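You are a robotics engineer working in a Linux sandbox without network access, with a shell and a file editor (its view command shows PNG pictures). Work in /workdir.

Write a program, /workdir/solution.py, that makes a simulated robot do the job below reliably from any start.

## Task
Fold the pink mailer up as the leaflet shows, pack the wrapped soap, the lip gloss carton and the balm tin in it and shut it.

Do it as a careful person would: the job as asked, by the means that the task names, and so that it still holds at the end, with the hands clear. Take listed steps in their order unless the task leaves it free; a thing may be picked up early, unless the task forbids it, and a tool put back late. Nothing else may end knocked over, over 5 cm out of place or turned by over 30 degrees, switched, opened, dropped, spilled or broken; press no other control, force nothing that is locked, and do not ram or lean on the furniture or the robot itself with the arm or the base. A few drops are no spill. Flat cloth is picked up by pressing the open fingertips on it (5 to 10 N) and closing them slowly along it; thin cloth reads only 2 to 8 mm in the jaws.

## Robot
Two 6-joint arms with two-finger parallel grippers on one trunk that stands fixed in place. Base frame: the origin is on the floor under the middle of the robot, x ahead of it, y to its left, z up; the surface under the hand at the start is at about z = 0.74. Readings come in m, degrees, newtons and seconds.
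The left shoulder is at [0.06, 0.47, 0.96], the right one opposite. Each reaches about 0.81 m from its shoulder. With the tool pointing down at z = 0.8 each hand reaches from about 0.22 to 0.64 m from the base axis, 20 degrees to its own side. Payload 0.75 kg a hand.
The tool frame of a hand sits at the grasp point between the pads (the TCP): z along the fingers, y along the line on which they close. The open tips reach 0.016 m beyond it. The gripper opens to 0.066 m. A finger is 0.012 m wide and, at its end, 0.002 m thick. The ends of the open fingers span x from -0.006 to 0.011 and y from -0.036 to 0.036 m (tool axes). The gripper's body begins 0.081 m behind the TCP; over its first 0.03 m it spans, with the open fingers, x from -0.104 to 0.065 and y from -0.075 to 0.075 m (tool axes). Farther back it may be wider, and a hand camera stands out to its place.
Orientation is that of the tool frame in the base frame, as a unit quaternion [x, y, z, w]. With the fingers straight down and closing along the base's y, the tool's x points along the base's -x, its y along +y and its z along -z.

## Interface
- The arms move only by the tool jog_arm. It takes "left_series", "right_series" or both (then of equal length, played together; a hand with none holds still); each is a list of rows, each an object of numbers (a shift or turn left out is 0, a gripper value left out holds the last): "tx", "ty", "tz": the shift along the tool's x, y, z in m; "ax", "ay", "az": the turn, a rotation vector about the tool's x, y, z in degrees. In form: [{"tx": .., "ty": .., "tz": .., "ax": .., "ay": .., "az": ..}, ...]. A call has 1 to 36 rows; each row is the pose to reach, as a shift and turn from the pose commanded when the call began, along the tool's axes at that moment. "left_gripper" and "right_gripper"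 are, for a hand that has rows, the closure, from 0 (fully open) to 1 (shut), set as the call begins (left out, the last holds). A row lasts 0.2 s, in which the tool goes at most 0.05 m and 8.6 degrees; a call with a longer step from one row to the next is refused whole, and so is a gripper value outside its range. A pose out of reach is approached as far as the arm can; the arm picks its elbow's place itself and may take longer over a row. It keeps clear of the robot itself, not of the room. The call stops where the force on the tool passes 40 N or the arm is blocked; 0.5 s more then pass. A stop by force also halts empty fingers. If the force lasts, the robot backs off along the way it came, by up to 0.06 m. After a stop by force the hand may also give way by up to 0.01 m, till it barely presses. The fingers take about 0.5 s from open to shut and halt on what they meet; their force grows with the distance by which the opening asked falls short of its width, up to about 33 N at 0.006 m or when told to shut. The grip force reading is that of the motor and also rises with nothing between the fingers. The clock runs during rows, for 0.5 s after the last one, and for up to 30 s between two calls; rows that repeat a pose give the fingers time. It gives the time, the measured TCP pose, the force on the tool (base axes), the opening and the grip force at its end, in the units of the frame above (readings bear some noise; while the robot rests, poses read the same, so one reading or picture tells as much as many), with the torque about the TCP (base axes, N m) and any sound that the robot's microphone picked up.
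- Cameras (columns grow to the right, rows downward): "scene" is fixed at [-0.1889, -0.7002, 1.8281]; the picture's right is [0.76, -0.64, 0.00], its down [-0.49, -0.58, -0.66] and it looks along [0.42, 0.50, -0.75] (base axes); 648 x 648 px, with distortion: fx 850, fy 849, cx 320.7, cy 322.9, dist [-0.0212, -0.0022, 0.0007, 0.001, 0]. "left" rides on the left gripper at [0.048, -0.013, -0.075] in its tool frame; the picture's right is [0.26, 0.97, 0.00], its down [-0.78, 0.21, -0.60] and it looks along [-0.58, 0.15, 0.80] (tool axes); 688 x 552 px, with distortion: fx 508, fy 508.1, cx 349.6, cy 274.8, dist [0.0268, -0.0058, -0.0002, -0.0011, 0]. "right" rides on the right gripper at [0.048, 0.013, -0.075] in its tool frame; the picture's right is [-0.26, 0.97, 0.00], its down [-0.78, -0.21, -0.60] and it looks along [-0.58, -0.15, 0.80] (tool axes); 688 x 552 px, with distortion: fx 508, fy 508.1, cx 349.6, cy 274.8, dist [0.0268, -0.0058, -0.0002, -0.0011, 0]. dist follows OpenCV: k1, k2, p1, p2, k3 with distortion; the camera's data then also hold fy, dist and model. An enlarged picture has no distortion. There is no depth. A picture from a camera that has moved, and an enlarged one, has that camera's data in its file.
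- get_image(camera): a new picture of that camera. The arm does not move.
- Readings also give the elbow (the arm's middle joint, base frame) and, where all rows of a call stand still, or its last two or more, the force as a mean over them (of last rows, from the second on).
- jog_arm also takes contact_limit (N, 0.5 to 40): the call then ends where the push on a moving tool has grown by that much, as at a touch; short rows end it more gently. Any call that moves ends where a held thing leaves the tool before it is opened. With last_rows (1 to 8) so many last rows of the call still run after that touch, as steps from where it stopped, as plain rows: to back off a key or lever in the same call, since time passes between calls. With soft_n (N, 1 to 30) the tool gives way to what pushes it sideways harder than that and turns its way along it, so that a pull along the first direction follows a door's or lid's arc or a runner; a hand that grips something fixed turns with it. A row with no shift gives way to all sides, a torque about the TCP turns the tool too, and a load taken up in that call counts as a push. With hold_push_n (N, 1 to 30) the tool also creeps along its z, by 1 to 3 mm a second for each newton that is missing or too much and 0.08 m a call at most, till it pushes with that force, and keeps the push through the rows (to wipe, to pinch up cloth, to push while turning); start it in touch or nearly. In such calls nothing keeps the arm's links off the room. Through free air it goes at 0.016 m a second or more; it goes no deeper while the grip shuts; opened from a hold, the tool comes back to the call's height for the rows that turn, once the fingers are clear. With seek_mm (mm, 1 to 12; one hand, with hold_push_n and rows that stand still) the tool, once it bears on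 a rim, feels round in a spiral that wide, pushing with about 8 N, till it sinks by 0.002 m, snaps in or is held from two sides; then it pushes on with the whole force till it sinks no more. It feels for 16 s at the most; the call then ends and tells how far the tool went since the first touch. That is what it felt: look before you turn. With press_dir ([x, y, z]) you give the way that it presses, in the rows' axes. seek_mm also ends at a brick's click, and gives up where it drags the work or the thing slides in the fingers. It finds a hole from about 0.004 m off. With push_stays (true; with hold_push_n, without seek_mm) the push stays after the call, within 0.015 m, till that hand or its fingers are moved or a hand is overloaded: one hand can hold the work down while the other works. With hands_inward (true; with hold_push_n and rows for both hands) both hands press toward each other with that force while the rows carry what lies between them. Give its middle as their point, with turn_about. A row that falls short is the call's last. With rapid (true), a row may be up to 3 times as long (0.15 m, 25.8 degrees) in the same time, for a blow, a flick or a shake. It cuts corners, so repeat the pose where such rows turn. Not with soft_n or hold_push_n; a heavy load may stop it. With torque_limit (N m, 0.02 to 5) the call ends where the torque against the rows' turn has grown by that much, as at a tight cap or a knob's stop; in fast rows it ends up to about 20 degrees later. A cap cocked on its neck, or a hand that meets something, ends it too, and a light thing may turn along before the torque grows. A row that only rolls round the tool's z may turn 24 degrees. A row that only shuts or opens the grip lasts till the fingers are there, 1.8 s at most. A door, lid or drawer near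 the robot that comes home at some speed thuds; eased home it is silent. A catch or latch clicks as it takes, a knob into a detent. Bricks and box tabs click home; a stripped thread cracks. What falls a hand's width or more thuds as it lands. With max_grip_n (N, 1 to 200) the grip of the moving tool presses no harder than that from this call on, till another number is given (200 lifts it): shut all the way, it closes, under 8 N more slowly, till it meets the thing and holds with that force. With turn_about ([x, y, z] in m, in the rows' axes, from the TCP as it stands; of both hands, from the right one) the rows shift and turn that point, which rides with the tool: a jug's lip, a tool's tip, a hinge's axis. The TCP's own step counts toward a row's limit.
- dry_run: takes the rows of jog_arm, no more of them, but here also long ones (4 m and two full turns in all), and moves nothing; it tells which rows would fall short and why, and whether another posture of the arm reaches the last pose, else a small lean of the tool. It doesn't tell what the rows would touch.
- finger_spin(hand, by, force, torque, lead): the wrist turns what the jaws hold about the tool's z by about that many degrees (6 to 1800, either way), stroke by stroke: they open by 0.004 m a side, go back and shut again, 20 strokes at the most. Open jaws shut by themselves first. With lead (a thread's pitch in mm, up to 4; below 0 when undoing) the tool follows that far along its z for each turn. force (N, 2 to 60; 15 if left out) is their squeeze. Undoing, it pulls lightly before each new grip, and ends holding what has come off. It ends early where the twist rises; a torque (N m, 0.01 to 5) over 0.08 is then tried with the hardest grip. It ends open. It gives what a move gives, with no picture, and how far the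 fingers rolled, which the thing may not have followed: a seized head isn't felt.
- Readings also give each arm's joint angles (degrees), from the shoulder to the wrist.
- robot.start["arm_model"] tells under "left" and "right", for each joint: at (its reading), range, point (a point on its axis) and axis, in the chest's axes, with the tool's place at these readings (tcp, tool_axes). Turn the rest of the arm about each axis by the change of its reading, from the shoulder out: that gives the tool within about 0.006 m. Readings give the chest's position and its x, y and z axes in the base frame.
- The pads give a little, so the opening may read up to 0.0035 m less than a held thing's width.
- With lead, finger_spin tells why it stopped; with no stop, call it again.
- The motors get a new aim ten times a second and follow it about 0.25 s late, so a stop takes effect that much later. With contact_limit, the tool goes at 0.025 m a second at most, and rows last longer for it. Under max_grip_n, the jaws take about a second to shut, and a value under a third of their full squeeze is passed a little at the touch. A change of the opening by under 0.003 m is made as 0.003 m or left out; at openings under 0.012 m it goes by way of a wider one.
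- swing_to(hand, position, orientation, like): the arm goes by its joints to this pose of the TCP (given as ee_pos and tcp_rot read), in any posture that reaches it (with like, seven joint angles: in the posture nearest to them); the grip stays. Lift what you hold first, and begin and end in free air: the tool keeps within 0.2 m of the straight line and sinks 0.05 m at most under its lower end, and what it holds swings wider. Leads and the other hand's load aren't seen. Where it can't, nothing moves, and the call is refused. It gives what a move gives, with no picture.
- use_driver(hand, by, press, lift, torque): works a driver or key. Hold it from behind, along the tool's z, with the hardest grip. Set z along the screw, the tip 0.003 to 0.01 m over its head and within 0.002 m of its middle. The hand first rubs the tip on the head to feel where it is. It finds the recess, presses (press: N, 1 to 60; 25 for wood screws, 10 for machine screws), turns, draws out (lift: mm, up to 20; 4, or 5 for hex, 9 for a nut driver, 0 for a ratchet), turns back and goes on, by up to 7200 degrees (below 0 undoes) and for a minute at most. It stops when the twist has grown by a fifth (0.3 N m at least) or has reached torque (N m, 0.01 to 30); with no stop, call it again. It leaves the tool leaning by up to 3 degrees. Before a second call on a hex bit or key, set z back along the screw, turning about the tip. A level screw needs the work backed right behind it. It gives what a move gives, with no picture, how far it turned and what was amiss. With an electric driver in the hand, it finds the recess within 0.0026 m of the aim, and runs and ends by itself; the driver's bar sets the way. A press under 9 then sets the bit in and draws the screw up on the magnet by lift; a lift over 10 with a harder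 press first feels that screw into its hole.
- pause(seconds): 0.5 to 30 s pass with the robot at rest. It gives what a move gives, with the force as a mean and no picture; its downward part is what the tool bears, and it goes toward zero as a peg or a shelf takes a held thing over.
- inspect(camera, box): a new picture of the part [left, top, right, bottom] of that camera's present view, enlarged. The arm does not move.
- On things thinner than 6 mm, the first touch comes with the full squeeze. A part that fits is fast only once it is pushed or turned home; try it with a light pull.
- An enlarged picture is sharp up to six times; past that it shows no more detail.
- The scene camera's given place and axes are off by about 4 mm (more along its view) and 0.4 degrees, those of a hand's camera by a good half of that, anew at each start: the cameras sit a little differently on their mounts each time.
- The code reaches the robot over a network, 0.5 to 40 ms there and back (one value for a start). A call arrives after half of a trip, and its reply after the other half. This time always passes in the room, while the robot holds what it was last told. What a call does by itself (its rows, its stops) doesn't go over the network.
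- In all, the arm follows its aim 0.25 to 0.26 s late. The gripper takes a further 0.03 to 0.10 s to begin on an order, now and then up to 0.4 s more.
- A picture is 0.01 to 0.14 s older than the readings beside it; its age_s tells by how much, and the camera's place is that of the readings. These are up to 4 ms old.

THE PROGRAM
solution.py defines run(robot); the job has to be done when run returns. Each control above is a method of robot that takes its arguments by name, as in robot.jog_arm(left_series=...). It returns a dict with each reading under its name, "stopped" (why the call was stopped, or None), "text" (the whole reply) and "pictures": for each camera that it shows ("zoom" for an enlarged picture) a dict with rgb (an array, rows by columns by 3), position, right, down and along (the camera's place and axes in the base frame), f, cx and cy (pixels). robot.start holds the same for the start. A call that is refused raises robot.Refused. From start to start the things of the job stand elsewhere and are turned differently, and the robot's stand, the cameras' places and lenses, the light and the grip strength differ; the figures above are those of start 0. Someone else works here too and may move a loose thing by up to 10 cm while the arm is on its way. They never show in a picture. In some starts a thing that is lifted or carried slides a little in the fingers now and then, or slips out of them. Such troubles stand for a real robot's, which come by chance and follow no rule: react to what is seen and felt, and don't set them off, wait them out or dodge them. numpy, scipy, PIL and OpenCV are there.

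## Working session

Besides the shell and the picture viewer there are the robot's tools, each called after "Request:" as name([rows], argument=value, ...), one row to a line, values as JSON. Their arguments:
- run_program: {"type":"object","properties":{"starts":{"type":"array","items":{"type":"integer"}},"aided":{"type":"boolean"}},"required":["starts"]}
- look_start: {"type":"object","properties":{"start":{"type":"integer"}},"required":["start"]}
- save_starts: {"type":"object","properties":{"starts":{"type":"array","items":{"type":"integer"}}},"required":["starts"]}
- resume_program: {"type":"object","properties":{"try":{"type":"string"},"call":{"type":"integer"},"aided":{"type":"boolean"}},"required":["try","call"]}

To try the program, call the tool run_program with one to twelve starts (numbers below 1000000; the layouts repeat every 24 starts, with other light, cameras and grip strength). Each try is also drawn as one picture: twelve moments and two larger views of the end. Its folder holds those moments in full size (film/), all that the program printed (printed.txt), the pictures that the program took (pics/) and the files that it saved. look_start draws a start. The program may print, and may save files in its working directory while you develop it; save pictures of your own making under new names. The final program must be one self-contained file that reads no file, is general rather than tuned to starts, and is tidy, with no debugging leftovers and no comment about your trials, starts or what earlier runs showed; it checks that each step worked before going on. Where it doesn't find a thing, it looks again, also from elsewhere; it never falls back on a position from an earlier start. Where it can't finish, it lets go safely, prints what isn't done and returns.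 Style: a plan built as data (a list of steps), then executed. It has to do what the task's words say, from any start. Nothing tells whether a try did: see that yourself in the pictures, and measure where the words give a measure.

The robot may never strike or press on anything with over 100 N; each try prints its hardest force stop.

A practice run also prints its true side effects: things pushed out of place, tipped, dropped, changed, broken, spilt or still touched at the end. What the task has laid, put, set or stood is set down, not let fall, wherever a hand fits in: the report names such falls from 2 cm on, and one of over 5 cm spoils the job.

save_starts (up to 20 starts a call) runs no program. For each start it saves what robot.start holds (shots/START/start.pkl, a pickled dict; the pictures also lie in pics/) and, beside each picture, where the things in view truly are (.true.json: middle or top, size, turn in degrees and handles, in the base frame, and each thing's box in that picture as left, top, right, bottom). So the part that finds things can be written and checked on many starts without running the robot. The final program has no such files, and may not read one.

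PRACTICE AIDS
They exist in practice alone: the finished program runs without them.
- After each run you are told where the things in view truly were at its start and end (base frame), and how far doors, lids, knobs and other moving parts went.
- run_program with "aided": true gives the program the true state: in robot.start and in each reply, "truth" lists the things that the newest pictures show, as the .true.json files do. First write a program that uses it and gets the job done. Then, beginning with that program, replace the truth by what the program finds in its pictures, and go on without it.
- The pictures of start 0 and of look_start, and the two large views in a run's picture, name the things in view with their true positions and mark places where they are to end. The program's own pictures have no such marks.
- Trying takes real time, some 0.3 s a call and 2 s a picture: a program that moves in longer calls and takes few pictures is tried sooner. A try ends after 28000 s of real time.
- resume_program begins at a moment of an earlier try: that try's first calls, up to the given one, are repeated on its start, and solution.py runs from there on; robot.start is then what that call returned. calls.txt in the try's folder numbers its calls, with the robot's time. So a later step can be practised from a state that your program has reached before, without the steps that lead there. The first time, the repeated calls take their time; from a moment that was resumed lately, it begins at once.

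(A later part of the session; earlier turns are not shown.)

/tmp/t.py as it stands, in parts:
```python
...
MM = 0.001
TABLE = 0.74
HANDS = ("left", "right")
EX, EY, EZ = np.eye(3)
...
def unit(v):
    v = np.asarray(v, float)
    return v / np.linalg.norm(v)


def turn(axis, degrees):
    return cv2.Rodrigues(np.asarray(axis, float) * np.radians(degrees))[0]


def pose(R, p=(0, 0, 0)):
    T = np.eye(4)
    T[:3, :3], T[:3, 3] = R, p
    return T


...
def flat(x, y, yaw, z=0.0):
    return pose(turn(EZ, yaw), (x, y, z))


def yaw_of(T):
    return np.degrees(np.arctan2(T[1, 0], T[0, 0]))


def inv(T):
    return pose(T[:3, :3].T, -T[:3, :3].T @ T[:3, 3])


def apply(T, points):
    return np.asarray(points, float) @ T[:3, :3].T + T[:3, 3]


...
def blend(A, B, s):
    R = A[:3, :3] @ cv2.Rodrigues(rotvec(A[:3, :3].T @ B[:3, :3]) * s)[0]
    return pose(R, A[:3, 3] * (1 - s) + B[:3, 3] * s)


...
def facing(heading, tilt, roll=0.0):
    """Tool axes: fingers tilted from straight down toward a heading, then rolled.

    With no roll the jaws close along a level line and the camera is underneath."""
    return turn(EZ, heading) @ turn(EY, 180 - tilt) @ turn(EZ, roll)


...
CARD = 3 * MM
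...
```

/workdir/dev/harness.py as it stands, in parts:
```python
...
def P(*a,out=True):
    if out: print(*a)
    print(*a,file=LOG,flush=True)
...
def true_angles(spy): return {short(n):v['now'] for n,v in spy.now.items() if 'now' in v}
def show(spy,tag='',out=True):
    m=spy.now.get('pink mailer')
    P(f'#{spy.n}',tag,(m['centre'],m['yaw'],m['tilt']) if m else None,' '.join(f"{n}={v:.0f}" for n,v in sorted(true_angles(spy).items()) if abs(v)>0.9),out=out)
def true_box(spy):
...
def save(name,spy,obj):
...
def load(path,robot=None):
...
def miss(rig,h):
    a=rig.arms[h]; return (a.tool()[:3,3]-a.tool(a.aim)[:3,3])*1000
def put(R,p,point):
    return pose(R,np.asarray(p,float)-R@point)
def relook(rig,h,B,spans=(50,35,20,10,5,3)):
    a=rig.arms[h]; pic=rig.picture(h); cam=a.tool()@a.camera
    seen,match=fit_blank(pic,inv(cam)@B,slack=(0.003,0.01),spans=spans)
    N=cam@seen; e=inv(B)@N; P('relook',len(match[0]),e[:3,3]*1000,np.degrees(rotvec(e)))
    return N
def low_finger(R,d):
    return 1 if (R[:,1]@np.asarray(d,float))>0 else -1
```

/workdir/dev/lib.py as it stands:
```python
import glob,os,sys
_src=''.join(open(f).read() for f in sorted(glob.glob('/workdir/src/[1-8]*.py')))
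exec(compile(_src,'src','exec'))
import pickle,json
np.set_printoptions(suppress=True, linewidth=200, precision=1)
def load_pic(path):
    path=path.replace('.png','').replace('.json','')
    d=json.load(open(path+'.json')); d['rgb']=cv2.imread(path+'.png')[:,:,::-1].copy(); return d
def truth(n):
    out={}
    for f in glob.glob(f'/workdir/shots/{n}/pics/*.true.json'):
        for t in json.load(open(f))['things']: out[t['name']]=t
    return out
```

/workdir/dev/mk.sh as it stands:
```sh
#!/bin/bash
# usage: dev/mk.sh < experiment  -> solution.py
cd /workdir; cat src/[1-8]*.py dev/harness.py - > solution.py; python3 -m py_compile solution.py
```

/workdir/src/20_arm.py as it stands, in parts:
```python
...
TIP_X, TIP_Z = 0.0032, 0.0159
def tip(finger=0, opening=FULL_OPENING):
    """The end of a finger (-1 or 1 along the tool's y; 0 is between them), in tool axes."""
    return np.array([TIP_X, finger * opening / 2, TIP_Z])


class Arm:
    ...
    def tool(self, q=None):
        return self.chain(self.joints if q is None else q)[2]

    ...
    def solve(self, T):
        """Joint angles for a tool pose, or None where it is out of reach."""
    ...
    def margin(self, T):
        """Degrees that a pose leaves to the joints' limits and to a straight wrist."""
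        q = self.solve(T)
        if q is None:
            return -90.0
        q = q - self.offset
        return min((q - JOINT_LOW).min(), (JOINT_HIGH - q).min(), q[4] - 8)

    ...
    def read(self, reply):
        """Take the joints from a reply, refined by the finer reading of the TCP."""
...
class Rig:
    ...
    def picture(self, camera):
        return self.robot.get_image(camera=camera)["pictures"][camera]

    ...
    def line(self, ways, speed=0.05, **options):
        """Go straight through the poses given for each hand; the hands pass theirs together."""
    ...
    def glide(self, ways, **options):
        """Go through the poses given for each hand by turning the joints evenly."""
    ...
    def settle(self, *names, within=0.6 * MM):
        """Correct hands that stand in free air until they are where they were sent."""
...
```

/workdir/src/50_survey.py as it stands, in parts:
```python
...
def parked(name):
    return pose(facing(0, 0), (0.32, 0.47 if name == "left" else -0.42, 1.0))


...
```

View /workdir/out/m.png

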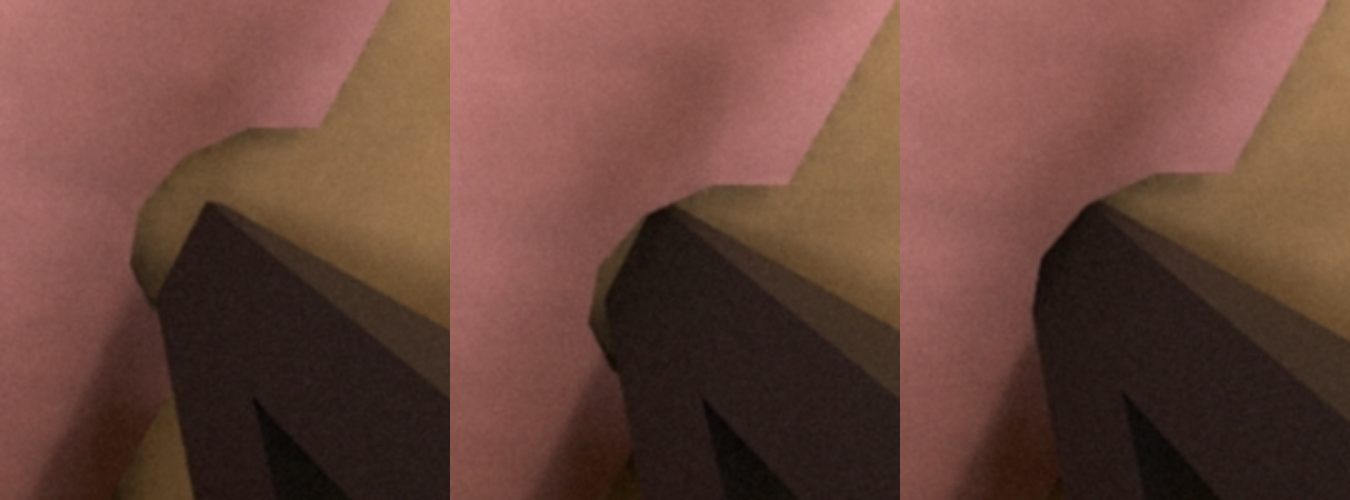

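```bash
cd /workdir && dev/mk.sh <<'E'
def attempt(spy,rig,B,edge,out,length,name,press,sq,pre=-2,force=None,angles=(0,2,4,7,12,25,40)):
    L=rig.arms['left']; d=np.array([np.cos(np.radians(out)),np.sin(np.radians(out)),0]); edge=np.array([*edge,0])
    def H(a,z,op,inset=0):
        R=facing(out,a,90); s=low_finger(R,-d)
        if rig.arms['left'].margin(B@put(facing(out,0,90),edge,tip()))<rig.arms['left'].margin(B@put(facing(out,0,-90),edge,tip())):
            R=facing(out,a,-90); s=low_finger(R,-d)
        return B@put(R,edge+d*(0.002-0.066+inset)+(0,0,z),tip(s,op))
    rig.glide({'left':H(pre,0.05,0.066)},jaws={'left':0.066}); B=relook(rig,'left',B); rig.line({'left':H(pre,0.01,0.066)},free=True); rig.settle('left')
    z=0.003-press
    rig.line({'left':H(pre,z,0.066)},speed=0.012); P(name,miss(rig,'left'),rig.reply['left_ft_force'])
    op=0.064-sq
    if force: rig.line({'left':H(pre,z,0.062)},speed=0.012,jaws={'left':0},wait=6,max_grip_n=force)
    else: rig.line({'left':H(pre,z,0.062)},speed=0.012,jaws={'left':op},wait=2)
    st=lambda a:P(a,miss(rig,'left'),rig.reply['left_ft_force'][2],L.opening,rig.reply['left_grasp_force'],true_angles(spy).get(name))
    st('pinch')
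    for a in angles:
        rig.line({'left':H(a,z,0.062)},speed=0.008 if a<10 else 0.03); st(a)
        if a>10 and true_angles(spy).get(name,0)<3: break
    rig.picture('left')
    rig.line({'left':H(a,z,0.066)},jaws={'left':0.066},wait=2,max_grip_n=200)
    rig.line({'left':H(a,0.08,0.066)}); show(spy,'up')
    return true_angles(spy).get(name,0)>3,B
def run(robot):
    spy,rig=load('015_start9/ck_drag.pkl',robot); B=rig.B
    for kw in (dict(press=0.005,sq=0.008),dict(press=0.005,sq=0,force=6)):
        ok,B=attempt(spy,rig,B,(0,-0.1122),-90,0.0527,'fw',**kw)
        if ok: break
    rig.picture('scene'); rig.B=B; save('up',spy,rig)
    ok,B=attempt(spy,rig,B,(-0.136,0.192),180,0.054,'lliwi',press=0.005,sq=0.008)
E
```

```text
(no output)
```

Request:
resume_program(try="015_start9", call=33, aided=true)

```text
start 9: the program ran to its end; ended at 132 s after 51 calls; force stops 0; side effects: none; picture: runs/017_start9/film.png
truly, at the start (base frame, m): pink mailer middle [0.357, 0.155, 0.741], turned -78.0 degrees; wrapped soap middle [0.314, -0.269, 0.755], turned 53.0 degrees; pink mailer inside top [0.361, 0.156, 0.743], turned -78.0 degrees; lip gloss carton middle [0.381, -0.32, 0.755], turned 53.0 degrees; balm tin middle [0.445, -0.369, 0.754], turned 53.0 degrees; project board middle [0.381, -0.32, 0.743], turned 53.0 degrees; pink mailer right front ear middle [0.294, 0.023, 0.741], turned to -0.0 degrees (shut 90.0, open 0.0); pink mailer front wall middle [0.269, 0.136, 0.741], turned to 0.0 degrees (shut 90.0, open 0.0); pink mailer right outer wall middle [0.384, 0.033, 0.741], turned to -0.0 degrees (shut 90.0, open 0.0); pink mailer right wall top middle [0.391, -0.001, 0.741], turned to 0.0 degrees (shut 90.0, open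 0.0); pink mailer right inner wall middle [0.398, -0.034, 0.741], turned to 0.0 degrees (shut 90.0, open 0.0); pink mailer right back ear middle [0.469, 0.061, 0.741], turned to 0.0 degrees (shut 90.0, open 0.0); pink mailer back wall middle [0.446, 0.174, 0.741], turned to -0.0 degrees (shut 90.0, open 0.0); pink mailer left front ear middle [0.245, 0.25, 0.741], turned to -0.0 degrees (shut 90.0, open 0.0); pink mailer left outer wall middle [0.331, 0.277, 0.741], turned to -0.0 degrees (shut 90.0, open 0.0); pink mailer left wall top middle [0.323, 0.312, 0.741], turned to 0.0 degrees (shut 90.0, open 0.0)
truly, at the end (base frame, m): pink mailer middle [0.417, 0.176, 0.742], turned -77.0 degrees; wrapped soap middle [0.314, -0.269, 0.755], turned 53.0 degrees; pink mailer inside top [0.42, 0.177, 0.743], turned -77.0 degrees; lip gloss carton middle [0.381, -0.32, 0.755], turned 53.0 degrees; balm tin middle [0.445, -0.369, 0.754], turned 53.0 degrees; pink mailer left lid wing middle [0.568, 0.319, 0.742], turned to 0.2 degrees (shut 90.0, open 0.0); pink mailer left back ear middle [0.477, 0.309, 0.742], turned to 0.0 degrees (shut 90.0, open 0.0); pink mailer lid middle [0.591, 0.216, 0.741], turned to 0.0 degrees (shut 90.0, open 0.0); pink mailer tuck flap middle [0.674, 0.235, 0.742], turned to 0.0 degrees (shut 90.0, open 0.0); pink mailer back wall middle [0.505, 0.196, 0.742], turned to -0.0 degrees (shut 90.0, open 0.0); pink mailer left outer wall middle [0.388, 0.298, 0.742], turned to 0.0 degrees (shut 90.0, open 0.0); pink mailer left wall top middle [0.381, 0.332, 0.742], turned to -0.0 degrees (shut 90.0, open 0.0); pink mailer left inner wall middle [0.373, 0.365, 0.742], turned to 0.0 degrees (shut 90.0, open 0.0); pink mailer right lid wing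 middle [0.616, 0.113, 0.742], turned to 0.0 degrees (shut 90.0, open 0.0); pink mailer right back ear middle [0.529, 0.083, 0.742], turned to 0.0 degrees (shut 90.0, open 0.0); project board middle [0.381, -0.32, 0.743], turned 53.0 degrees
truly, parts that move: pink mailer right front ear turns from 90 (shut) to 0 (open) degrees: -0 at the start, -0 to 0.2 on the way, 0.2 at the end; pink mailer front wall turns from 90 (shut) to 0 (open) degrees: 0 at the start, 0 to 9.3 on the way, -0 at the end; pink mailer right outer wall turns from 90 (shut) to 0 (open) degrees: -0 at the start, -0 to 0.1 on the way, 0 at the end; pink mailer right wall top turns from 90 (shut) to 0 (open) degrees: 0 at the start, 0 to 0 on the way, -0 at the end; pink mailer right inner wall turns from 90 (shut) to 0 (open) degrees: 0 at the start, 0 to 0 on the way, -0 at the end; pink mailer right back ear turns from 90 (shut) to 0 (open) degrees: 0 at the start, 0 to 0 on the way, 0 at the end; pink mailer back wall turns from 90 (shut) to 0 (open) degrees: -0 at the start, -0 to -0 on the way, -0 at the end; pink mailer left front ear turns from 90 (shut) to 0 (open) degrees: -0 at the start, -0 to 0.1 on the way, 0.1 at the end
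relook 118 [ 3.9 -2.6  1.8] [ 0.2  0.1 -0.4]
fw [-0.9  2.2  5.2] [-5.5, 6.8, 19.4]
pinch [-1.1 -0.3  5.1] 16.9 0.057 3.1 0.0
0 [-0.6 -0.9  5.1] 14.9 0.0566 2.4 1.8
2 [ 0.1 -0.9  5.1] 13.4 0.0563 1.9 3.9
4 [-0.  -1.   4.9] 15.0 0.0563 2.2 5.9
7 [ 0.5 -1.   4.8] 14.2 0.0563 1.5 9.3
12 [ 0.8 -0.7  4.6] 12.8 0.0547 0.1 0.0
#50 up ([0.395, 0.178, 0.741], -77.0, 0) 
relook 91 [3.4 7.1 0.2] [ 0.2 -0.  -0.4]
fw [ 1.8 -1.2  7.5] [-10.1, 10.6, 20.7]
pinch [-1.  -5.2  6.9] 14.5 0.0474 2.6 -0.0
0 [-2.2 -5.8  5.1] 15.2 0.039 7.0 -0.0
2 [ 3.6 -3.6  4.6] 8.1 0.0218 0.4 0.0
4 [ 4.6 -1.7  3.8] 6.1 0.008 0.1 0.0
7 [ 1.9 -0.6  1.7] 4.0 0.0 1.0 0.0
12 [ 0.6 -0.1 -0.2] 3.4 0.0 1.8 -0.0
#67 up ([0.413, 0.179, 0.741], -77.0, 0) 
CK up 68
relook 82 [ 0.1 18.8 -2.7] [0.2 0.4 0.8]
lliwi [-0.4  0.2  4.9] [-5.9, 1.4, 11.1]
pinch [2.5 0.8 4.6] 9.0 0.0576 2.4 0.1
0 [3.6 0.  4.4] 8.2 0.0573 1.7 1.9
2 [ 3.7 -0.2  4.5] 5.5 0.0573 1.7 3.8
4 [ 4.  -0.3  4.5] 7.7 0.0573 1.5 6.1
7 [ 3.8 -0.6  4.6] 5.0 0.0563 0.1 0.2
12 [ 3.7 -0.4  4.5] 6.2 0.0563 0.0 0.2
#84 up ([0.417, 0.176, 0.742], -77.0, 0)
```

```bash
cd /workdir && dev/mk.sh <<'E'
def attempt(spy,rig,B,edge,out,name,press,force,gap=0.004,pre=-2,angles=(30,)):
    L=rig.arms['left']; d=np.array([np.cos(np.radians(out)),np.sin(np.radians(out)),0]); edge=np.array([*edge,0])
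    roll=max((90,-90),key=lambda r:L.margin(B@put(facing(out,0,r),edge,tip())))
    def H(a,z,op,inset=0):
        R=facing(out,a,roll); s=low_finger(R,-d)
        return B@put(R,edge+d*(gap-0.066+inset)+(0,0,z),tip(s,op))
    def st(a):
        T=inv(B)@L.tool(); s=low_finger(T[:3,:3],-d)
        P(a,'hold',(apply(T,tip(s,L.opening))-edge)*1000,'edge',(apply(T,tip(-s,L.opening))-edge)*1000,rig.reply['left_ft_force'][2],L.opening,rig.reply['left_grasp_force'],true_angles(spy).get(name))
    rig.glide({'left':H(pre,0.04,0.066)},jaws={'left':0.066}); B=relook(rig,'left',B); rig.line({'left':H(pre,0.008,0.066)},free=True); rig.settle('left'); B=relook(rig,'left',B,(10,5,3))
    z=0.003-press
    rig.line({'left':H(pre,z,0.066)},speed=0.012); st('down')
    op=0.066-gap-0.001
    rig.line({'left':H(pre,z,op)},speed=0.012,jaws={'left':0},wait=2,max_grip_n=force)
    st('pinch')
    for a in angles:
        rig.line({'left':H(a,z,op)},speed=0.035); st(a)
    rig.picture('left')
    rig.line({'left':H(a,z,0.066)},jaws={'left':0.066},wait=2,max_grip_n=200)
    rig.line({'left':H(a,0.08,0.066)}); show(spy,'up')
    return true_angles(spy).get(name,0)>3,B
def run(robot):
    spy,rig=load('015_start9/ck_drag.pkl',robot); B=rig.B
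    ok,B=attempt(spy,rig,B,(0,-0.1122),-90,'fw',press=0.007,force=6,angles=(12,30,50))
    rig.picture('scene'); rig.B=B; save('up',spy,rig)
    ok,B=attempt(spy,rig,B,(-0.136,0.192),180,'lliwi',press=0.007,force=4,angles=(12,30,45))
E
```

```text
(no output)
```

Request:
resume_program(try="015_start9", call=33, aided=true)

```text
start 9: the program crashed; ended at 106 s after 27 calls; force stops 0; side effects: none; picture: runs/018_start9/film.png
truly, at the start (base frame, m): pink mailer middle [0.357, 0.155, 0.741], turned -78.0 degrees; wrapped soap middle [0.314, -0.269, 0.755], turned 53.0 degrees; pink mailer inside top [0.361, 0.156, 0.743], turned -78.0 degrees; lip gloss carton middle [0.381, -0.32, 0.755], turned 53.0 degrees; balm tin middle [0.445, -0.369, 0.754], turned 53.0 degrees; project board middle [0.381, -0.32, 0.743], turned 53.0 degrees; pink mailer right front ear middle [0.294, 0.023, 0.741], turned to -0.0 degrees (shut 90.0, open 0.0); pink mailer front wall middle [0.269, 0.136, 0.741], turned to 0.0 degrees (shut 90.0, open 0.0); pink mailer right outer wall middle [0.384, 0.033, 0.741], turned to -0.0 degrees (shut 90.0, open 0.0); pink mailer right wall top middle [0.391, -0.001, 0.741], turned to 0.0 degrees (shut 90.0, open 0.0); pink mailer right inner wall middle [0.398, -0.034, 0.741], turned to 0.0 degrees (shut 90.0, open 0.0); pink mailer right back ear middle [0.469, 0.061, 0.741], turned to 0.0 degrees (shut 90.0, open 0.0); pink mailer back wall middle [0.446, 0.174, 0.741], turned to -0.0 degrees (shut 90.0, open 0.0); pink mailer left front ear middle [0.245, 0.25, 0.741], turned to -0.0 degrees (shut 90.0, open 0.0); pink mailer left outer wall middle [0.331, 0.277, 0.741], turned to -0.0 degrees (shut 90.0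, open 0.0); pink mailer left wall top middle [0.323, 0.312, 0.741], turned to 0.0 degrees (shut 90.0, open 0.0)
truly, at the end (base frame, m): pink mailer middle [0.39, 0.177, 0.742], turned -75.0 degrees; wrapped soap middle [0.314, -0.269, 0.755], turned 53.0 degrees; pink mailer inside top [0.394, 0.178, 0.743], turned -75.0 degrees; lip gloss carton middle [0.381, -0.32, 0.755], turned 53.0 degrees; balm tin middle [0.445, -0.369, 0.754], turned 53.0 degrees; pink mailer left lid wing middle [0.536, 0.326, 0.743], turned to 3.7 degrees (shut 90.0, open 0.0); pink mailer lid middle [0.563, 0.224, 0.741], turned to 0.0 degrees (shut 90.0, open 0.0); pink mailer left back ear middle [0.445, 0.312, 0.742], turned to 0.0 degrees (shut 90.0, open 0.0); pink mailer tuck flap middle [0.645, 0.246, 0.742], turned to 0.0 degrees (shut 90.0, open 0.0); pink mailer back wall middle [0.477, 0.2, 0.742], turned to -0.0 degrees (shut 90.0, open 0.0); pink mailer left outer wall middle [0.357, 0.297, 0.742], turned to 0.1 degrees (shut 90.0, open 0.0); pink mailer right lid wing middle [0.591, 0.122, 0.742], turned to 0.0 degrees (shut 90.0, open 0.0); pink mailer left wall top middle [0.348, 0.331, 0.742], turned to 0.0 degrees (shut 90.0, open 0.0); pink mailer left inner wall middle [0.339, 0.364, 0.742], turned to 0.0 degrees (shut 90.0, open 0.0); pink mailer right back ear middle [0.506, 0.088, 0.742], turned to 0.0 degrees (shut 90.0, open 0.0); pink mailer left front ear middle [0.273, 0.265, 0.742], turned to 0.0 degrees (shut 90.0, open 0.0)
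truly, parts that move: pink mailer right front ear turns from 90 (shut) to 0 (open) degrees: -0 at the start, -0 to -0 on the way, 0 at the end; pink mailer front wall turns from 90 (shut) to 0 (open) degrees: 0 at the start, 0 to 0.1 on the way, 0.1 at the end; pink mailer right outer wall turns from 90 (shut) to 0 (open) degrees: -0 at the start, -0 to 0.1 on the way, 0.1 at the end; pink mailer right wall top turns from 90 (shut) to 0 (open) degrees: 0 at the start, 0 to 0 on the way, -0 at the end; pink mailer right inner wall turns from 90 (shut) to 0 (open) degrees: 0 at the start, 0 to 0 on the way, -0 at the end; pink mailer right back ear turns from 90 (shut) to 0 (open) degrees: 0 at the start, 0 to 0 on the way, 0 at the end; pink mailer back wall turns from 90 (shut) to 0 (open) degrees: -0 at the start, -0 to -0 on the way, -0 at the end; pink mailer left front ear turns from 90 (shut) to 0 (open) degrees: -0 at the start, -0 to -0 on the way, 0 at the end
relook 80 [ 4.6 -2.8  0.4] [ 0.3 -0.4 -0.5]
relook 45 [ 0.4 -0.7  1.3] [0.2 0.4 0.3]
down hold [ 0.7 63.3  3.7] edge [ 1.4 -2.3  1.3] 21.3 0.0656 0.0 0.0
pinch hold [ 2.4 61.6  3.6] edge [2.  0.5 1.3] 17.0 0.0611 5.2 0.0
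12 hold [ 2.8 61.6  3.8] edge [ 2.6  6.2 15.5] 14.8 0.0566 0.0 0.1
30 hold [ 0.3 53.5  4.4] edge [ 0.3 22.9 21.7] 6.7 0.0352 0.1 0.1
50 hold [-1.3 47.8 14.4] edge [-1.4 38.7 25.1] 5.0 0.0141 0.0 0.1
#49 up ([0.386, 0.176, 0.742], -76.0, 0) 
CK up 50
relook 65 [-1.  -0.2 -2.1] [-0.2  0.6  0.7]
relook 51 [ 0.4 -0.   0.5] [-0.2 -0.   0. ]
down hold [64.3  1.3  3.4] edge [-1.2  2.3  1. ] 12.8 0.0656 0.1 0.0
pinch hold [64.8  2.1  3.3] edge [2.4 2.5 0.8] 11.8 0.0624 4.7 0.1
12 hold [65.   2.6  4. ] edge [ 4.5  2.6 16.2] 10.9 0.0618 2.8 16.2
30 hold [57.1  0.8  5.5] edge [20.1  0.2 26.8] 5.8 0.0426 0.0 3.7
Traceback (most recent call last):
  File "solution.py", line 710, in run
    ok,B=attempt(spy,rig,B,(-0.136,0.192),180,'lliwi',press=0.007,force=4,angles=(12,30,45))
         ~~~~~~~^^^^^^^^^^^^^^^^^^^^^^^^^^^^^^^^^^^^^^^^^^^^^^^^^^^^^^^^^^^^^^^^^^^^^^^^^^^^
  File "solution.py", line 701, in attempt
    rig.line({'left':H(a,z,op)},speed=0.035); st(a)
    ~~~~~~~~^^^^^^^^^^^^^^^^^^^^^^^^^^^^^^^^
  File "solution.py", line 306, in line
    tracks[name] += [self.reach(name, blend(at[name], to[name], (i + 1) / count)) for i in range(count)]
                     ~~~~~~~~~~^^^^^^^^^^^^^^^^^^^^^^^^^^^^^^^^^^^^^^^^^^^^^^^^^^
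  File "solution.py", line 293, in reach
    raise Trouble(f"a pose is out of the {name} hand's reach")
<run_path>.Trouble: a pose is out of the left hand's reach
```

```bash
cd /workdir && cat > src/45_mailer.py <<'E'
# ---------------------------------------------------------------- the mailer's panels

def both_halves(half):
    return half + [(-u, v) for u, v in half[::-1] if u]


def panel_table():
    """For each panel: its parent, a point of its crease, the way out from it, and its outline (mm, laid flat)."""
    table = {
        "floor": (None, (0, 0), (0, 0), both_halves([(94, -59.5), (94, 59.5)])),
        "front wall": ("floor", (0, -59.5), (0, -1),
                       both_halves([(0, -111), (6, -113), (9.5, -117), (11, -122), (90.6, -122), (90.6, -59.5)])),
        "back wall": ("floor", (0, 59.5), (0, 1), both_halves([(90.6, 59.5), (90.6, 122.5), (82, 122.5)])),
        "lid": ("back wall", (0, 122.5), (0, 1), both_halves([(82, 122.5), (82, 230), (82, 237), (77.4, 237)])),
        "tuck flap": ("lid", (0, 237), (0, 1), both_halves(
            [(77.4, 237), (77.4, 273), (75.4, 281.6), (70.4, 288.8), (63.6, 293), (57, 294)]))}
    ear = [(90.6, 62.4), (141.4, 62.4), (145, 66.4), (145, 104.6), (120, 118.3), (90.6, 120.3)]
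    for side, sense in (("left", -1), ("right", 1)):
        for name, parent, crease, outline in (
                ("front ear", "front wall", 90.6, [(u, -v) for u, v in ear[::-1]]),
                ("back ear", "back wall", 90.6, ear),
                ("outer wall", "floor", 94, [(94, -60.5), (157, -60.5), (157, -56.4), (157, 56.4), (157, 60.5), (94, 60.5)]),
                ("wall top", side + " outer wall", 157, [(157, -56.4), (164, -56.1), (164, 56.1), (157, 56.4)]),
                ("inner wall", side + " wall top", 164, [
                    (164, -56.1), (224.4, -53.2), (224.4, -42), (227.5, -40), (227.5, -22), (224.4, -20), (224.4, 20),
                    (227.5, 22), (227.5, 40), (224.4, 42), (224.4, 53.2), (164, 56.1)]),
                ("lid wing", "lid", 82, [(82, 125), (91, 126.6), (100, 131), (108.4, 137), (116.4, 144.6), (124.4, 154.4),
                                         (130.4, 162.6), (136, 173), (136, 211.6), (82, 230)])):
            table[f"{side} {name}"] = (parent, (sense * crease, 0), (sense, 0), [(sense * u, v) for u, v in outline[::sense]])
    return {name: (parent, np.array([*point, 1.5]) * MM, np.array([*out, 0.0]), np.array(outline) * MM)
            for name, (parent, point, out, outline) in table.items()}


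PANELS = panel_table()


def panel_poses(angles):
    """For each panel, the pose that takes it from the flat blank to its folded place."""
    poses = {}
    for name, (parent, point, out, _) in PANELS.items():
        if parent is None:
            poses[name] = np.eye(4)
        else:
            R = turn(np.cross(out, EZ), angles.get(name, 0.0))
            poses[name] = poses[parent] @ pose(R, point - R @ point)
    return poses
E
cat > dev/coll.py <<'E'
from scipy.optimize import nnls
from scipy.spatial import ConvexHull
def boxpts(x,y,z): return np.array([(a,b,c) for a in x for b in y for c in z],float)*MM
def hand_parts(opening):
    h=opening/2/MM; P={}
    for s in(-1,1):
        P[f'f{s}']=np.vstack([boxpts((-1.6,8.05),(s*h,s*(h+2.5)),(15.9,)),boxpts((-25,24),(s*(h+5.8),s*(h+27.5)),(-45,))])
        P[f'c{s}']=boxpts((-27,27),(s*(h+3),s*(h+28)),(-45,-75))
    P['rail']=boxpts((-20,22),(-77,77),(-70,-92))
    P['motor']=boxpts((-30,30),(-35,35),(-92,-200))
    P['cam']=boxpts((20,65),(-30,30),(-68,-105))
    P['stalk']=np.vstack([boxpts((-30,),(-20,20),(-100,-140)),boxpts((-70,),(-20,20),(-110,-140))])
    P['block']=np.vstack([boxpts((-62,),(-22,22),(-100,-135)),boxpts((-105,),(-22,22),(-83,-120))])
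    return P
def dist(A,B):
    ca,cb=A.mean(0),B.mean(0)
    D=(A[:,None]-B[None]).reshape(-1,3)*1000
    w=3000; M=np.vstack([D.T,np.full(len(D),w)])
    x,_=nnls(M,np.array([0,0,0,w],float),maxiter=500)
    return np.linalg.norm(D.T@x/x.sum())
def hand_at(T,opening): return {k:apply(T,v) for k,v in hand_parts(opening).items()}
def panels_at(B,angles):
    out={}
    for n,T in panel_poses(angles).items():
        o=PANELS[n][3]; o=o[ConvexHull(o).vertices]
        out[n]=apply(B@T,np.vstack([np.insert(o,2,0,1),np.insert(o,2,CARD,1)]))
    return out
def gaps(A,B,limit=30):
    out=[]
    for a,p in A.items():
        for b,q in B.items():
            if max((p.min(0)-q.max(0)).max(),(q.min(0)-p.max(0)).max())*1000>limit: continue
            d=dist(p,q)
            if d<limit: out.append((round(d,1),a,b))
    return sorted(out)
def draw(groups,eye,target,size=420,scale=1100,img=None):
    z=unit(np.array(target)-eye); x=unit(np.cross(z,EZ if abs(z[2])<0.999 else EY)); y=np.cross(z,x); R=np.array([x,y,z])
    im=np.full((size,size,3),235,np.uint8); zb=np.full((size,size),1e9,np.float32); gx,gy=np.meshgrid(np.arange(size),np.arange(size))
    for parts,col in groups:
        for p in parts.values():
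            c=(p-target)@R.T; H=ConvexHull(c,qhull_options='QJ')
            for s,e in zip(H.simplices,H.equations):
                if e[2]>-1e-3: continue
                m=np.zeros((size,size),np.uint8); cv2.fillConvexPoly(m,np.round((c[s,:2]*scale+size/2)*16).astype(np.int32),1,shift=4); m=m>0
                d=-(e[3]+e[0]*(gx[m]-size/2)/scale+e[1]*(gy[m]-size/2)/scale)/e[2]; d=np.clip(d,c[s,2].min(),c[s,2].max())
                k=d<zb[m]; ii=(gy[m][k],gx[m][k]); zb[ii]=d[k]; im[ii]=np.array(col)*(0.45+0.55*abs(e[:3]@unit((0.3,0.5,0.8))))
    return im
def views(groups,target,eyes=((0,0,1),(0,-1,0.001),(-0.6,-0.8,0.7)),**k):
    return np.hstack([draw(groups,np.array(target)+e,np.array(target),**k) for e in eyes])
PINK,BLUE,GREEN=(255,150,170),(90,130,255),(90,200,110)
E
cat > /tmp/a.py <<'E'
exec(open('/workdir/dev/lib.py').read()); exec(open('/workdir/dev/coll.py').read())
import glob
print(glob.glob('/workdir/runs/008_start6/pics/*zoom.json'))
ims=[]
for f in sorted(glob.glob('/workdir/runs/008_start6/pics/*zoom.png')):
    ims.append(cv2.resize(cv2.imread(f),(400,400)))
ims+=[ims[0]*0]*(8-len(ims))
cv2.imwrite('/workdir/out/m.png',np.vstack([np.hstack(ims[:4]),np.hstack(ims[4:8])]))
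E
python3 /tmp/a.py
```

```text
['/workdir/runs/008_start6/pics/031_zoom.json', '/workdir/runs/008_start6/pics/011_zoom.json', '/workdir/runs/008_start6/pics/026_zoom.json', '/workdir/runs/008_start6/pics/023_zoom.json', '/workdir/runs/008_start6/pics/018_zoom.json', '/workdir/runs/008_start6/pics/021_zoom.json', '/workdir/runs/008_start6/pics/028_zoom.json']
```

View /workdir/out/m.png

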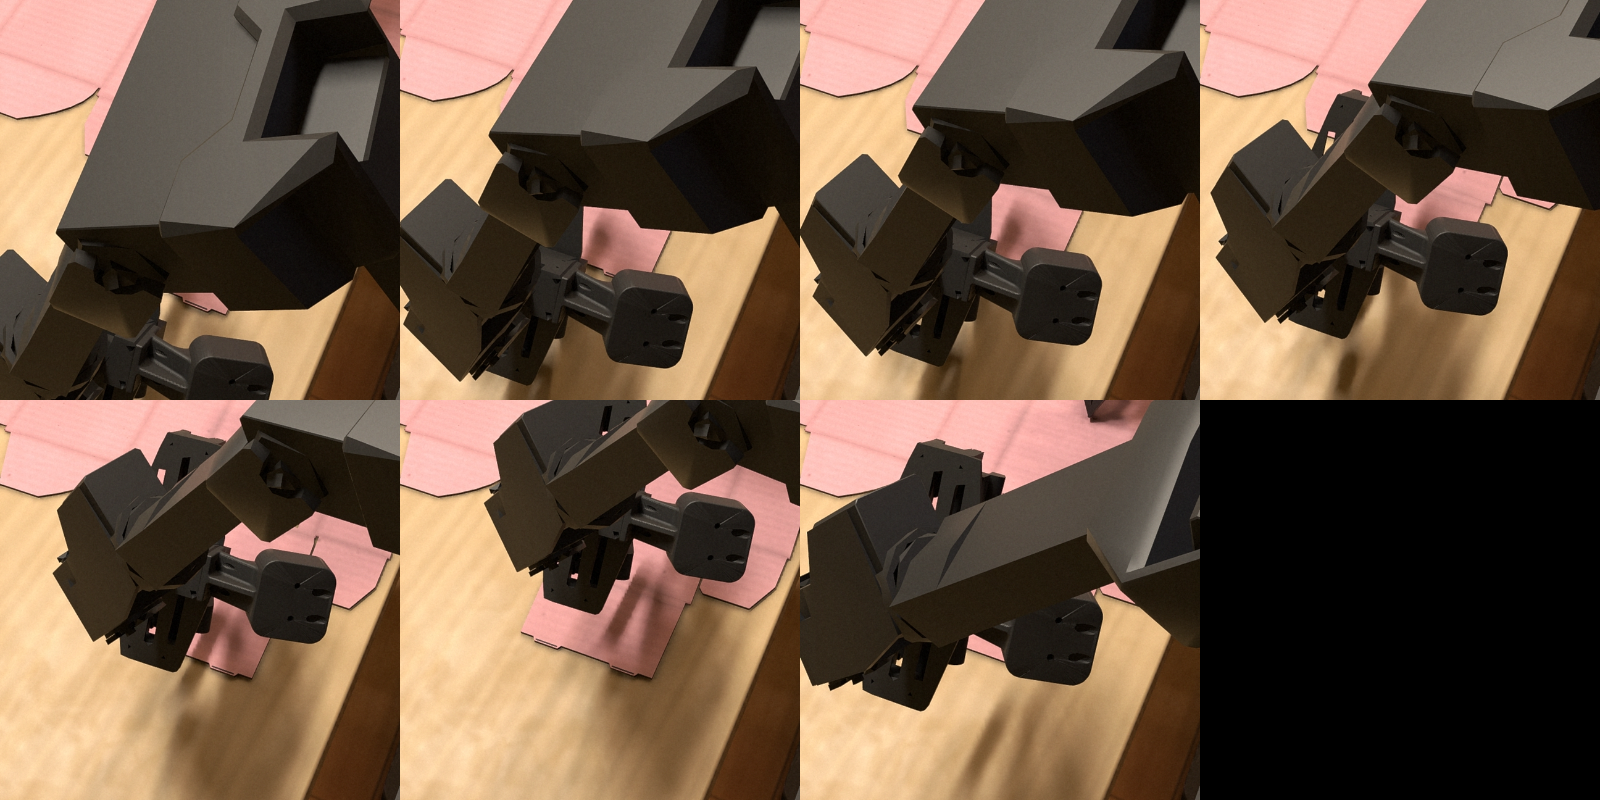

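```bash
cd /workdir && cat >> dev/harness.py <<'E'
def lowest(R,finger,opening):
    pts=np.array([(x,s*(opening/2+y),TIP_Z) for x in(-0.0016,0.008) for y in(0,0.0025) for s in((finger,) if finger else(-1,1))])
    z=pts@R[2]; return pts[z<z.min()+0.0004].mean(0)
def hp(B,u,v,z,heading,tilt,roll=0,point=None,opening=0):
    R=facing(heading,tilt,roll)
    if point is None: point=lowest(R,0,opening)
    return B@put(R,np.array([u,v,z])*MM,point)
def bearing(rig,h,B,u,v):
    p=apply(B,(u*MM,v*MM,0))-rig.arms[h].shoulder; return np.degrees(np.arctan2(p[1],p[0]))-yaw_of(B)
def where(rig,h,B,point=None):
    a=rig.arms[h]; T=inv(B)@a.tool()
    return apply(T,lowest(T[:3,:3],0,a.opening) if point is None else point)*1000
E
dev/mk.sh <<'E'
def run(robot):
    spy,rig=load('011_start9/ck_cal.pkl',robot); B=rig.B
    L,R=rig.arms['left'],rig.arms['right']
    rig.picture('scene'); C=B@inv(true_box(spy)); rig.C=C
    B2=flat(0.37,0.19,-35,TABLE)
    def both(B,zl,zr): return {'left':hp(B,-125,0,zl,bearing(rig,'left',B,-125,0),0),'right':hp(B,125,0,zr,bearing(rig,'right',B,125,0),40)}
    rig.glide(both(B,80,80),jaws={'left':0,'right':0}); rig.line(both(B,10,10),free=True)
    rig.line(both(B,1,-10),speed=0.02); P(where(rig,'left',B),where(rig,'right',B))
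    path=[both(blend(B,B2,s),1,-10) for s in np.linspace(0,1,7)[1:]]
    rig.line({h:[p[h] for p in path] for h in HANDS},speed=0.04); P(where(rig,'left',B2),where(rig,'right',B2))
    rig.line(both(B2,90,90)); rig.picture('scene'); show(spy,'dragged')
    B=C@true_box(spy); rig.B=B; save('drag',spy,rig)
    hold=lambda z:hp(B,-10,35,z,bearing(rig,'left',B,0,35),25)
    ft=lambda op:tip(-1,op)
    F=lambda v,z,t=30:hp(B,50,v,z,90,t,90,point=tip(-1))
    rig.glide({'left':hold(30),'right':F(-126,40)},jaws={'right':0.066}); rig.line({'left':hold(-3)},speed=0.02); P('hold',where(rig,'left',B))
    B=relook(rig,'right',B); rig.line({'right':F(-125,10)},free=True); rig.settle('right'); B=relook(rig,'right',B,(10,5,3))
    st=lambda tag:P(tag,where(rig,'right',B,tip(-1)),rig.reply['right_ft_force'],true_angles(spy).get('fw'),spy.now['pink mailer']['centre'])
    rig.line({'right':F(-124,0.3)},speed=0.012); st('down')
    rig.line({'right':F(-118,0.8)},speed=0.012); st('in')
    for a in (4,8,13,18,25,35):
        r=62.5-4; rig.line({'right':F(-59.5-r*np.cos(np.radians(a)),1+r*np.sin(np.radians(a)))},speed=0.015); st(a)
    rig.picture('right')
    rig.line({'right':F(-135,35)},speed=0.03); st('back'); rig.picture('right'); rig.B=B; save('lift',spy,rig)
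E
```

```text
(no output)
```

Request:
resume_program(try="011_start9", call=24, aided=true)

```text
start 9: the program ran to its end; ended at 97 s after 27 calls; force stops 0; side effects: gift is still touched; picture: runs/019_start9/film.png
truly, at the start (base frame, m): pink mailer middle [0.357, 0.155, 0.741], turned -78.0 degrees; wrapped soap middle [0.314, -0.269, 0.755], turned 53.0 degrees; pink mailer inside top [0.361, 0.156, 0.743], turned -78.0 degrees; lip gloss carton middle [0.381, -0.32, 0.755], turned 53.0 degrees; balm tin middle [0.445, -0.369, 0.754], turned 53.0 degrees; project board middle [0.381, -0.32, 0.743], turned 53.0 degrees; pink mailer right front ear middle [0.294, 0.023, 0.741], turned to -0.0 degrees (shut 90.0, open 0.0); pink mailer front wall middle [0.269, 0.136, 0.741], turned to 0.0 degrees (shut 90.0, open 0.0); pink mailer right outer wall middle [0.384, 0.033, 0.741], turned to -0.0 degrees (shut 90.0, open 0.0); pink mailer right wall top middle [0.391, -0.001, 0.741], turned to 0.0 degrees (shut 90.0, open 0.0); pink mailer right inner wall middle [0.398, -0.034, 0.741], turned to 0.0 degrees (shut 90.0, open 0.0); pink mailer right back ear middle [0.469, 0.061, 0.741], turned to 0.0 degrees (shut 90.0, open 0.0); pink mailer back wall middle [0.446, 0.174, 0.741], turned to -0.0 degrees (shut 90.0, open 0.0); pink mailer left front ear middle [0.245, 0.25, 0.741], turned to -0.0 degrees (shut 90.0, open 0.0); pink mailer left outer wall middle [0.331, 0.277, 0.741], turned to -0.0 degrees (shut 90.0, open 0.0); pink mailer left wall top middle [0.323, 0.312, 0.741], turned to 0.0 degrees (shut 90.0, open 0.0)
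truly, at the end (base frame, m): pink mailer middle [0.389, 0.191, 0.741], turned -49.0 degrees; wrapped soap middle [0.314, -0.269, 0.755], turned 53.0 degrees; lip gloss carton middle [0.381, -0.32, 0.755], turned 53.0 degrees; balm tin middle [0.445, -0.369, 0.754], turned 53.0 degrees; pink mailer back wall middle [0.457, 0.251, 0.741], turned to 0.0 degrees (shut 90.0, open 0.0); pink mailer front wall middle [0.321, 0.132, 0.742], turned to 0.0 degrees (shut 90.0, open 0.0); pink mailer right front ear middle [0.398, 0.045, 0.742], turned to 0.0 degrees (shut 90.0, open 0.0); pink mailer left back ear middle [0.38, 0.337, 0.742], turned to 0.0 degrees (shut 90.0, open 0.0); pink mailer left outer wall middle [0.307, 0.286, 0.742], turned to 0.0 degrees (shut 90.0, open 0.0); pink mailer right back ear middle [0.532, 0.162, 0.742], turned to 0.0 degrees (shut 90.0, open 0.0); pink mailer right outer wall middle [0.471, 0.097, 0.741], turned to 0.0 degrees (shut 90.0, open 0.0); pink mailer lid middle [0.524, 0.309, 0.741], turned to -0.0 degrees (shut 90.0, open 0.0); pink mailer left wall top middle [0.284, 0.312, 0.742], turned to 0.1 degrees (shut 90.0, open 0.0); pink mailer left front ear middle [0.245, 0.22, 0.742], turned to 0.0 degrees (shut 90.0, open 0.0); pink mailer right wall top middle [0.493, 0.071, 0.742], turned to 0.1 degrees (shut 90.0, open 0.0); pink mailer left lid wing middle [0.455, 0.389, 0.742], turned to 0.0 degrees (shut 90.0, open 0.0)
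truly, parts that move: pink mailer right front ear turns from 90 (shut) to 0 (open) degrees: -0 at the start, -0 to -0 on the way, 0 at the end; pink mailer front wall turns from 90 (shut) to 0 (open) degrees: 0 at the start, 0 to 0 on the way, 0 at the end; pink mailer right outer wall turns from 90 (shut) to 0 (open) degrees: -0 at the start, -0 to -0 on the way, 0 at the end; pink mailer right wall top turns from 90 (shut) to 0 (open) degrees: 0 at the start, 0 to 0.1 on the way, 0.1 at the end; pink mailer right inner wall turns from 90 (shut) to 0 (open) degrees: 0 at the start, 0 to 0 on the way, -0 at the end; pink mailer right back ear turns from 90 (shut) to 0 (open) degrees: 0 at the start, 0 to 0 on the way, 0 at the end; pink mailer back wall turns from 90 (shut) to 0 (open) degrees: -0 at the start, -0 to -0 on the way, 0 at the end; pink mailer left front ear turns from 90 (shut) to 0 (open) degrees: -0 at the start, -0 to -0 on the way, 0 at the end
[-124.7   -0.5    3.3] [119.4   4.4   3.9]
[-121.4    1.5    4.4] [126.4   2.9   4.9]
#31 dragged ([0.383, 0.192, 0.741], -50.0, 0) 
CK drag 31
hold [-6.2 36.6  3.8]
relook 84 [1.9 0.9 0.9] [-0.2  0.2 -0.1]
relook 72 [ 0.9  0.3 -0.3] [-0.1  0.  -0.1]
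down [  49.2 -123.4    1. ] [-5.2, -15.6, 5.8] 0.0 [0.386, 0.19, 0.741]
in [  48.1 -119.     0.9] [-10.1, -19.9, 5.6] 0.0 [0.388, 0.191, 0.741]
4 [  47.7 -115.9    6.8] [-0.6, -0.5, -8.5] 0.0 [0.388, 0.192, 0.741]
8 [  47.8 -115.3   11.5] [0.7, 3.0, -8.0] 0.0 [0.388, 0.192, 0.741]
13 [  48.1 -114.4   16.9] [3.6, 8.6, -6.2] 0.0 [0.388, 0.191, 0.741]
18 [  47.7 -113.7   21.4] [0.3, 1.9, -8.1] 0.0 [0.388, 0.191, 0.741]
25 [  47.5 -111.3   28. ] [-0.3, 1.5, -7.4] 0.0 [0.388, 0.191, 0.741]
35 [  47.9 -106.1   37.3] [-7.1, -16.9, 2.3] 0.0 [0.389, 0.191, 0.741]
back [  50.6 -136.4   34.2] [5.9, 18.0, -6.2] 0.0 [0.389, 0.191, 0.741]
CK lift 51
```

```bash
cd /workdir && cat >> dev/harness.py <<'E'
def pinch_lift(spy,rig,B,edge,out,name,press,force,gap=4,pre=-2.2,angles=(30,),h='left',speed=0.03,verbose=True):
    L=rig.arms[h]; d=np.array([np.cos(np.radians(out)),np.sin(np.radians(out)),0]); edge=np.array([*edge,0])*MM; gap*=MM
    def Hr(roll,a,z,op):
        R=facing(out,a,roll); return B@put(R,edge+d*(gap-0.066)+(0,0,z),tip(low_finger(R,-d),op))
    roll=max((90,-90),key=lambda r:min(L.margin(Hr(r,0,0,.066)),L.margin(Hr(r,angles[-1],0,.066)))-0.01*abs(L.solve(Hr(r,0,0,.066))[5]))
    H=lambda *a:Hr(roll,*a)
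    def tips():
        T=inv(B)@L.tool(); s=low_finger(T[:3,:3],-d)
        return [np.array([(p-edge)@d,p[2]])*1000 for p in (apply(T,tip(s,L.opening)),apply(T,tip(-s,L.opening)))]
    def st(a):
        if verbose: P(a,*tips(),rig.reply[h+'_ft_force'][2],L.opening,rig.reply[h+'_grasp_force'],true_angles(spy).get(name))
    rig.glide({h:H(pre,0.04,0.066)},jaws={h:0.066}); B=relook(rig,h,B); rig.line({h:H(pre,0.008,0.066)},free=True); rig.settle(h); B=relook(rig,h,B,(10,5,3))
    z=0.003-press*MM
    rig.line({h:H(pre,z,0.066)},speed=0.012); st('down')
    op=0.066-gap-0.001
    rig.line({h:H(pre,z,op)},speed=0.012,jaws={h:0},wait=2,max_grip_n=force); st('pinch')
    for a in angles:
        rig.line({h:H(a,z,op)},speed=speed); st(a)
        if rig.reply[h+'_grasp_force']<0.8: break
    rig.line({h:H(a,z,0.066)},jaws={h:0.066},wait=1,max_grip_n=200)
    rig.line({h:H(a,0.06,0.066)}); show(spy,'up')
    return B
E
dev/mk.sh <<'E'
def run(robot):
    spy,rig=load('019_start9/ck_drag.pkl',robot); B=rig.B
    rig.glide({'right':parked('right')})
    B=pinch_lift(spy,rig,B,(0,-112.2),-90,'fw',9,9,gap=5,angles=(5,10,15,20,25,30,40))
    B=pinch_lift(spy,rig,B,(-224.4,0),180,'liw',7,8,gap=3,angles=(10,20,25,30,35,45))
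    B=pinch_lift(spy,rig,B,(-145,85),180,'lbe',7,6,gap=4,angles=(10,20,30,40,50))
    rig.picture('scene'); show(spy); rig.B=B; save('up',spy,rig)
E
```

```text
(no output)
```

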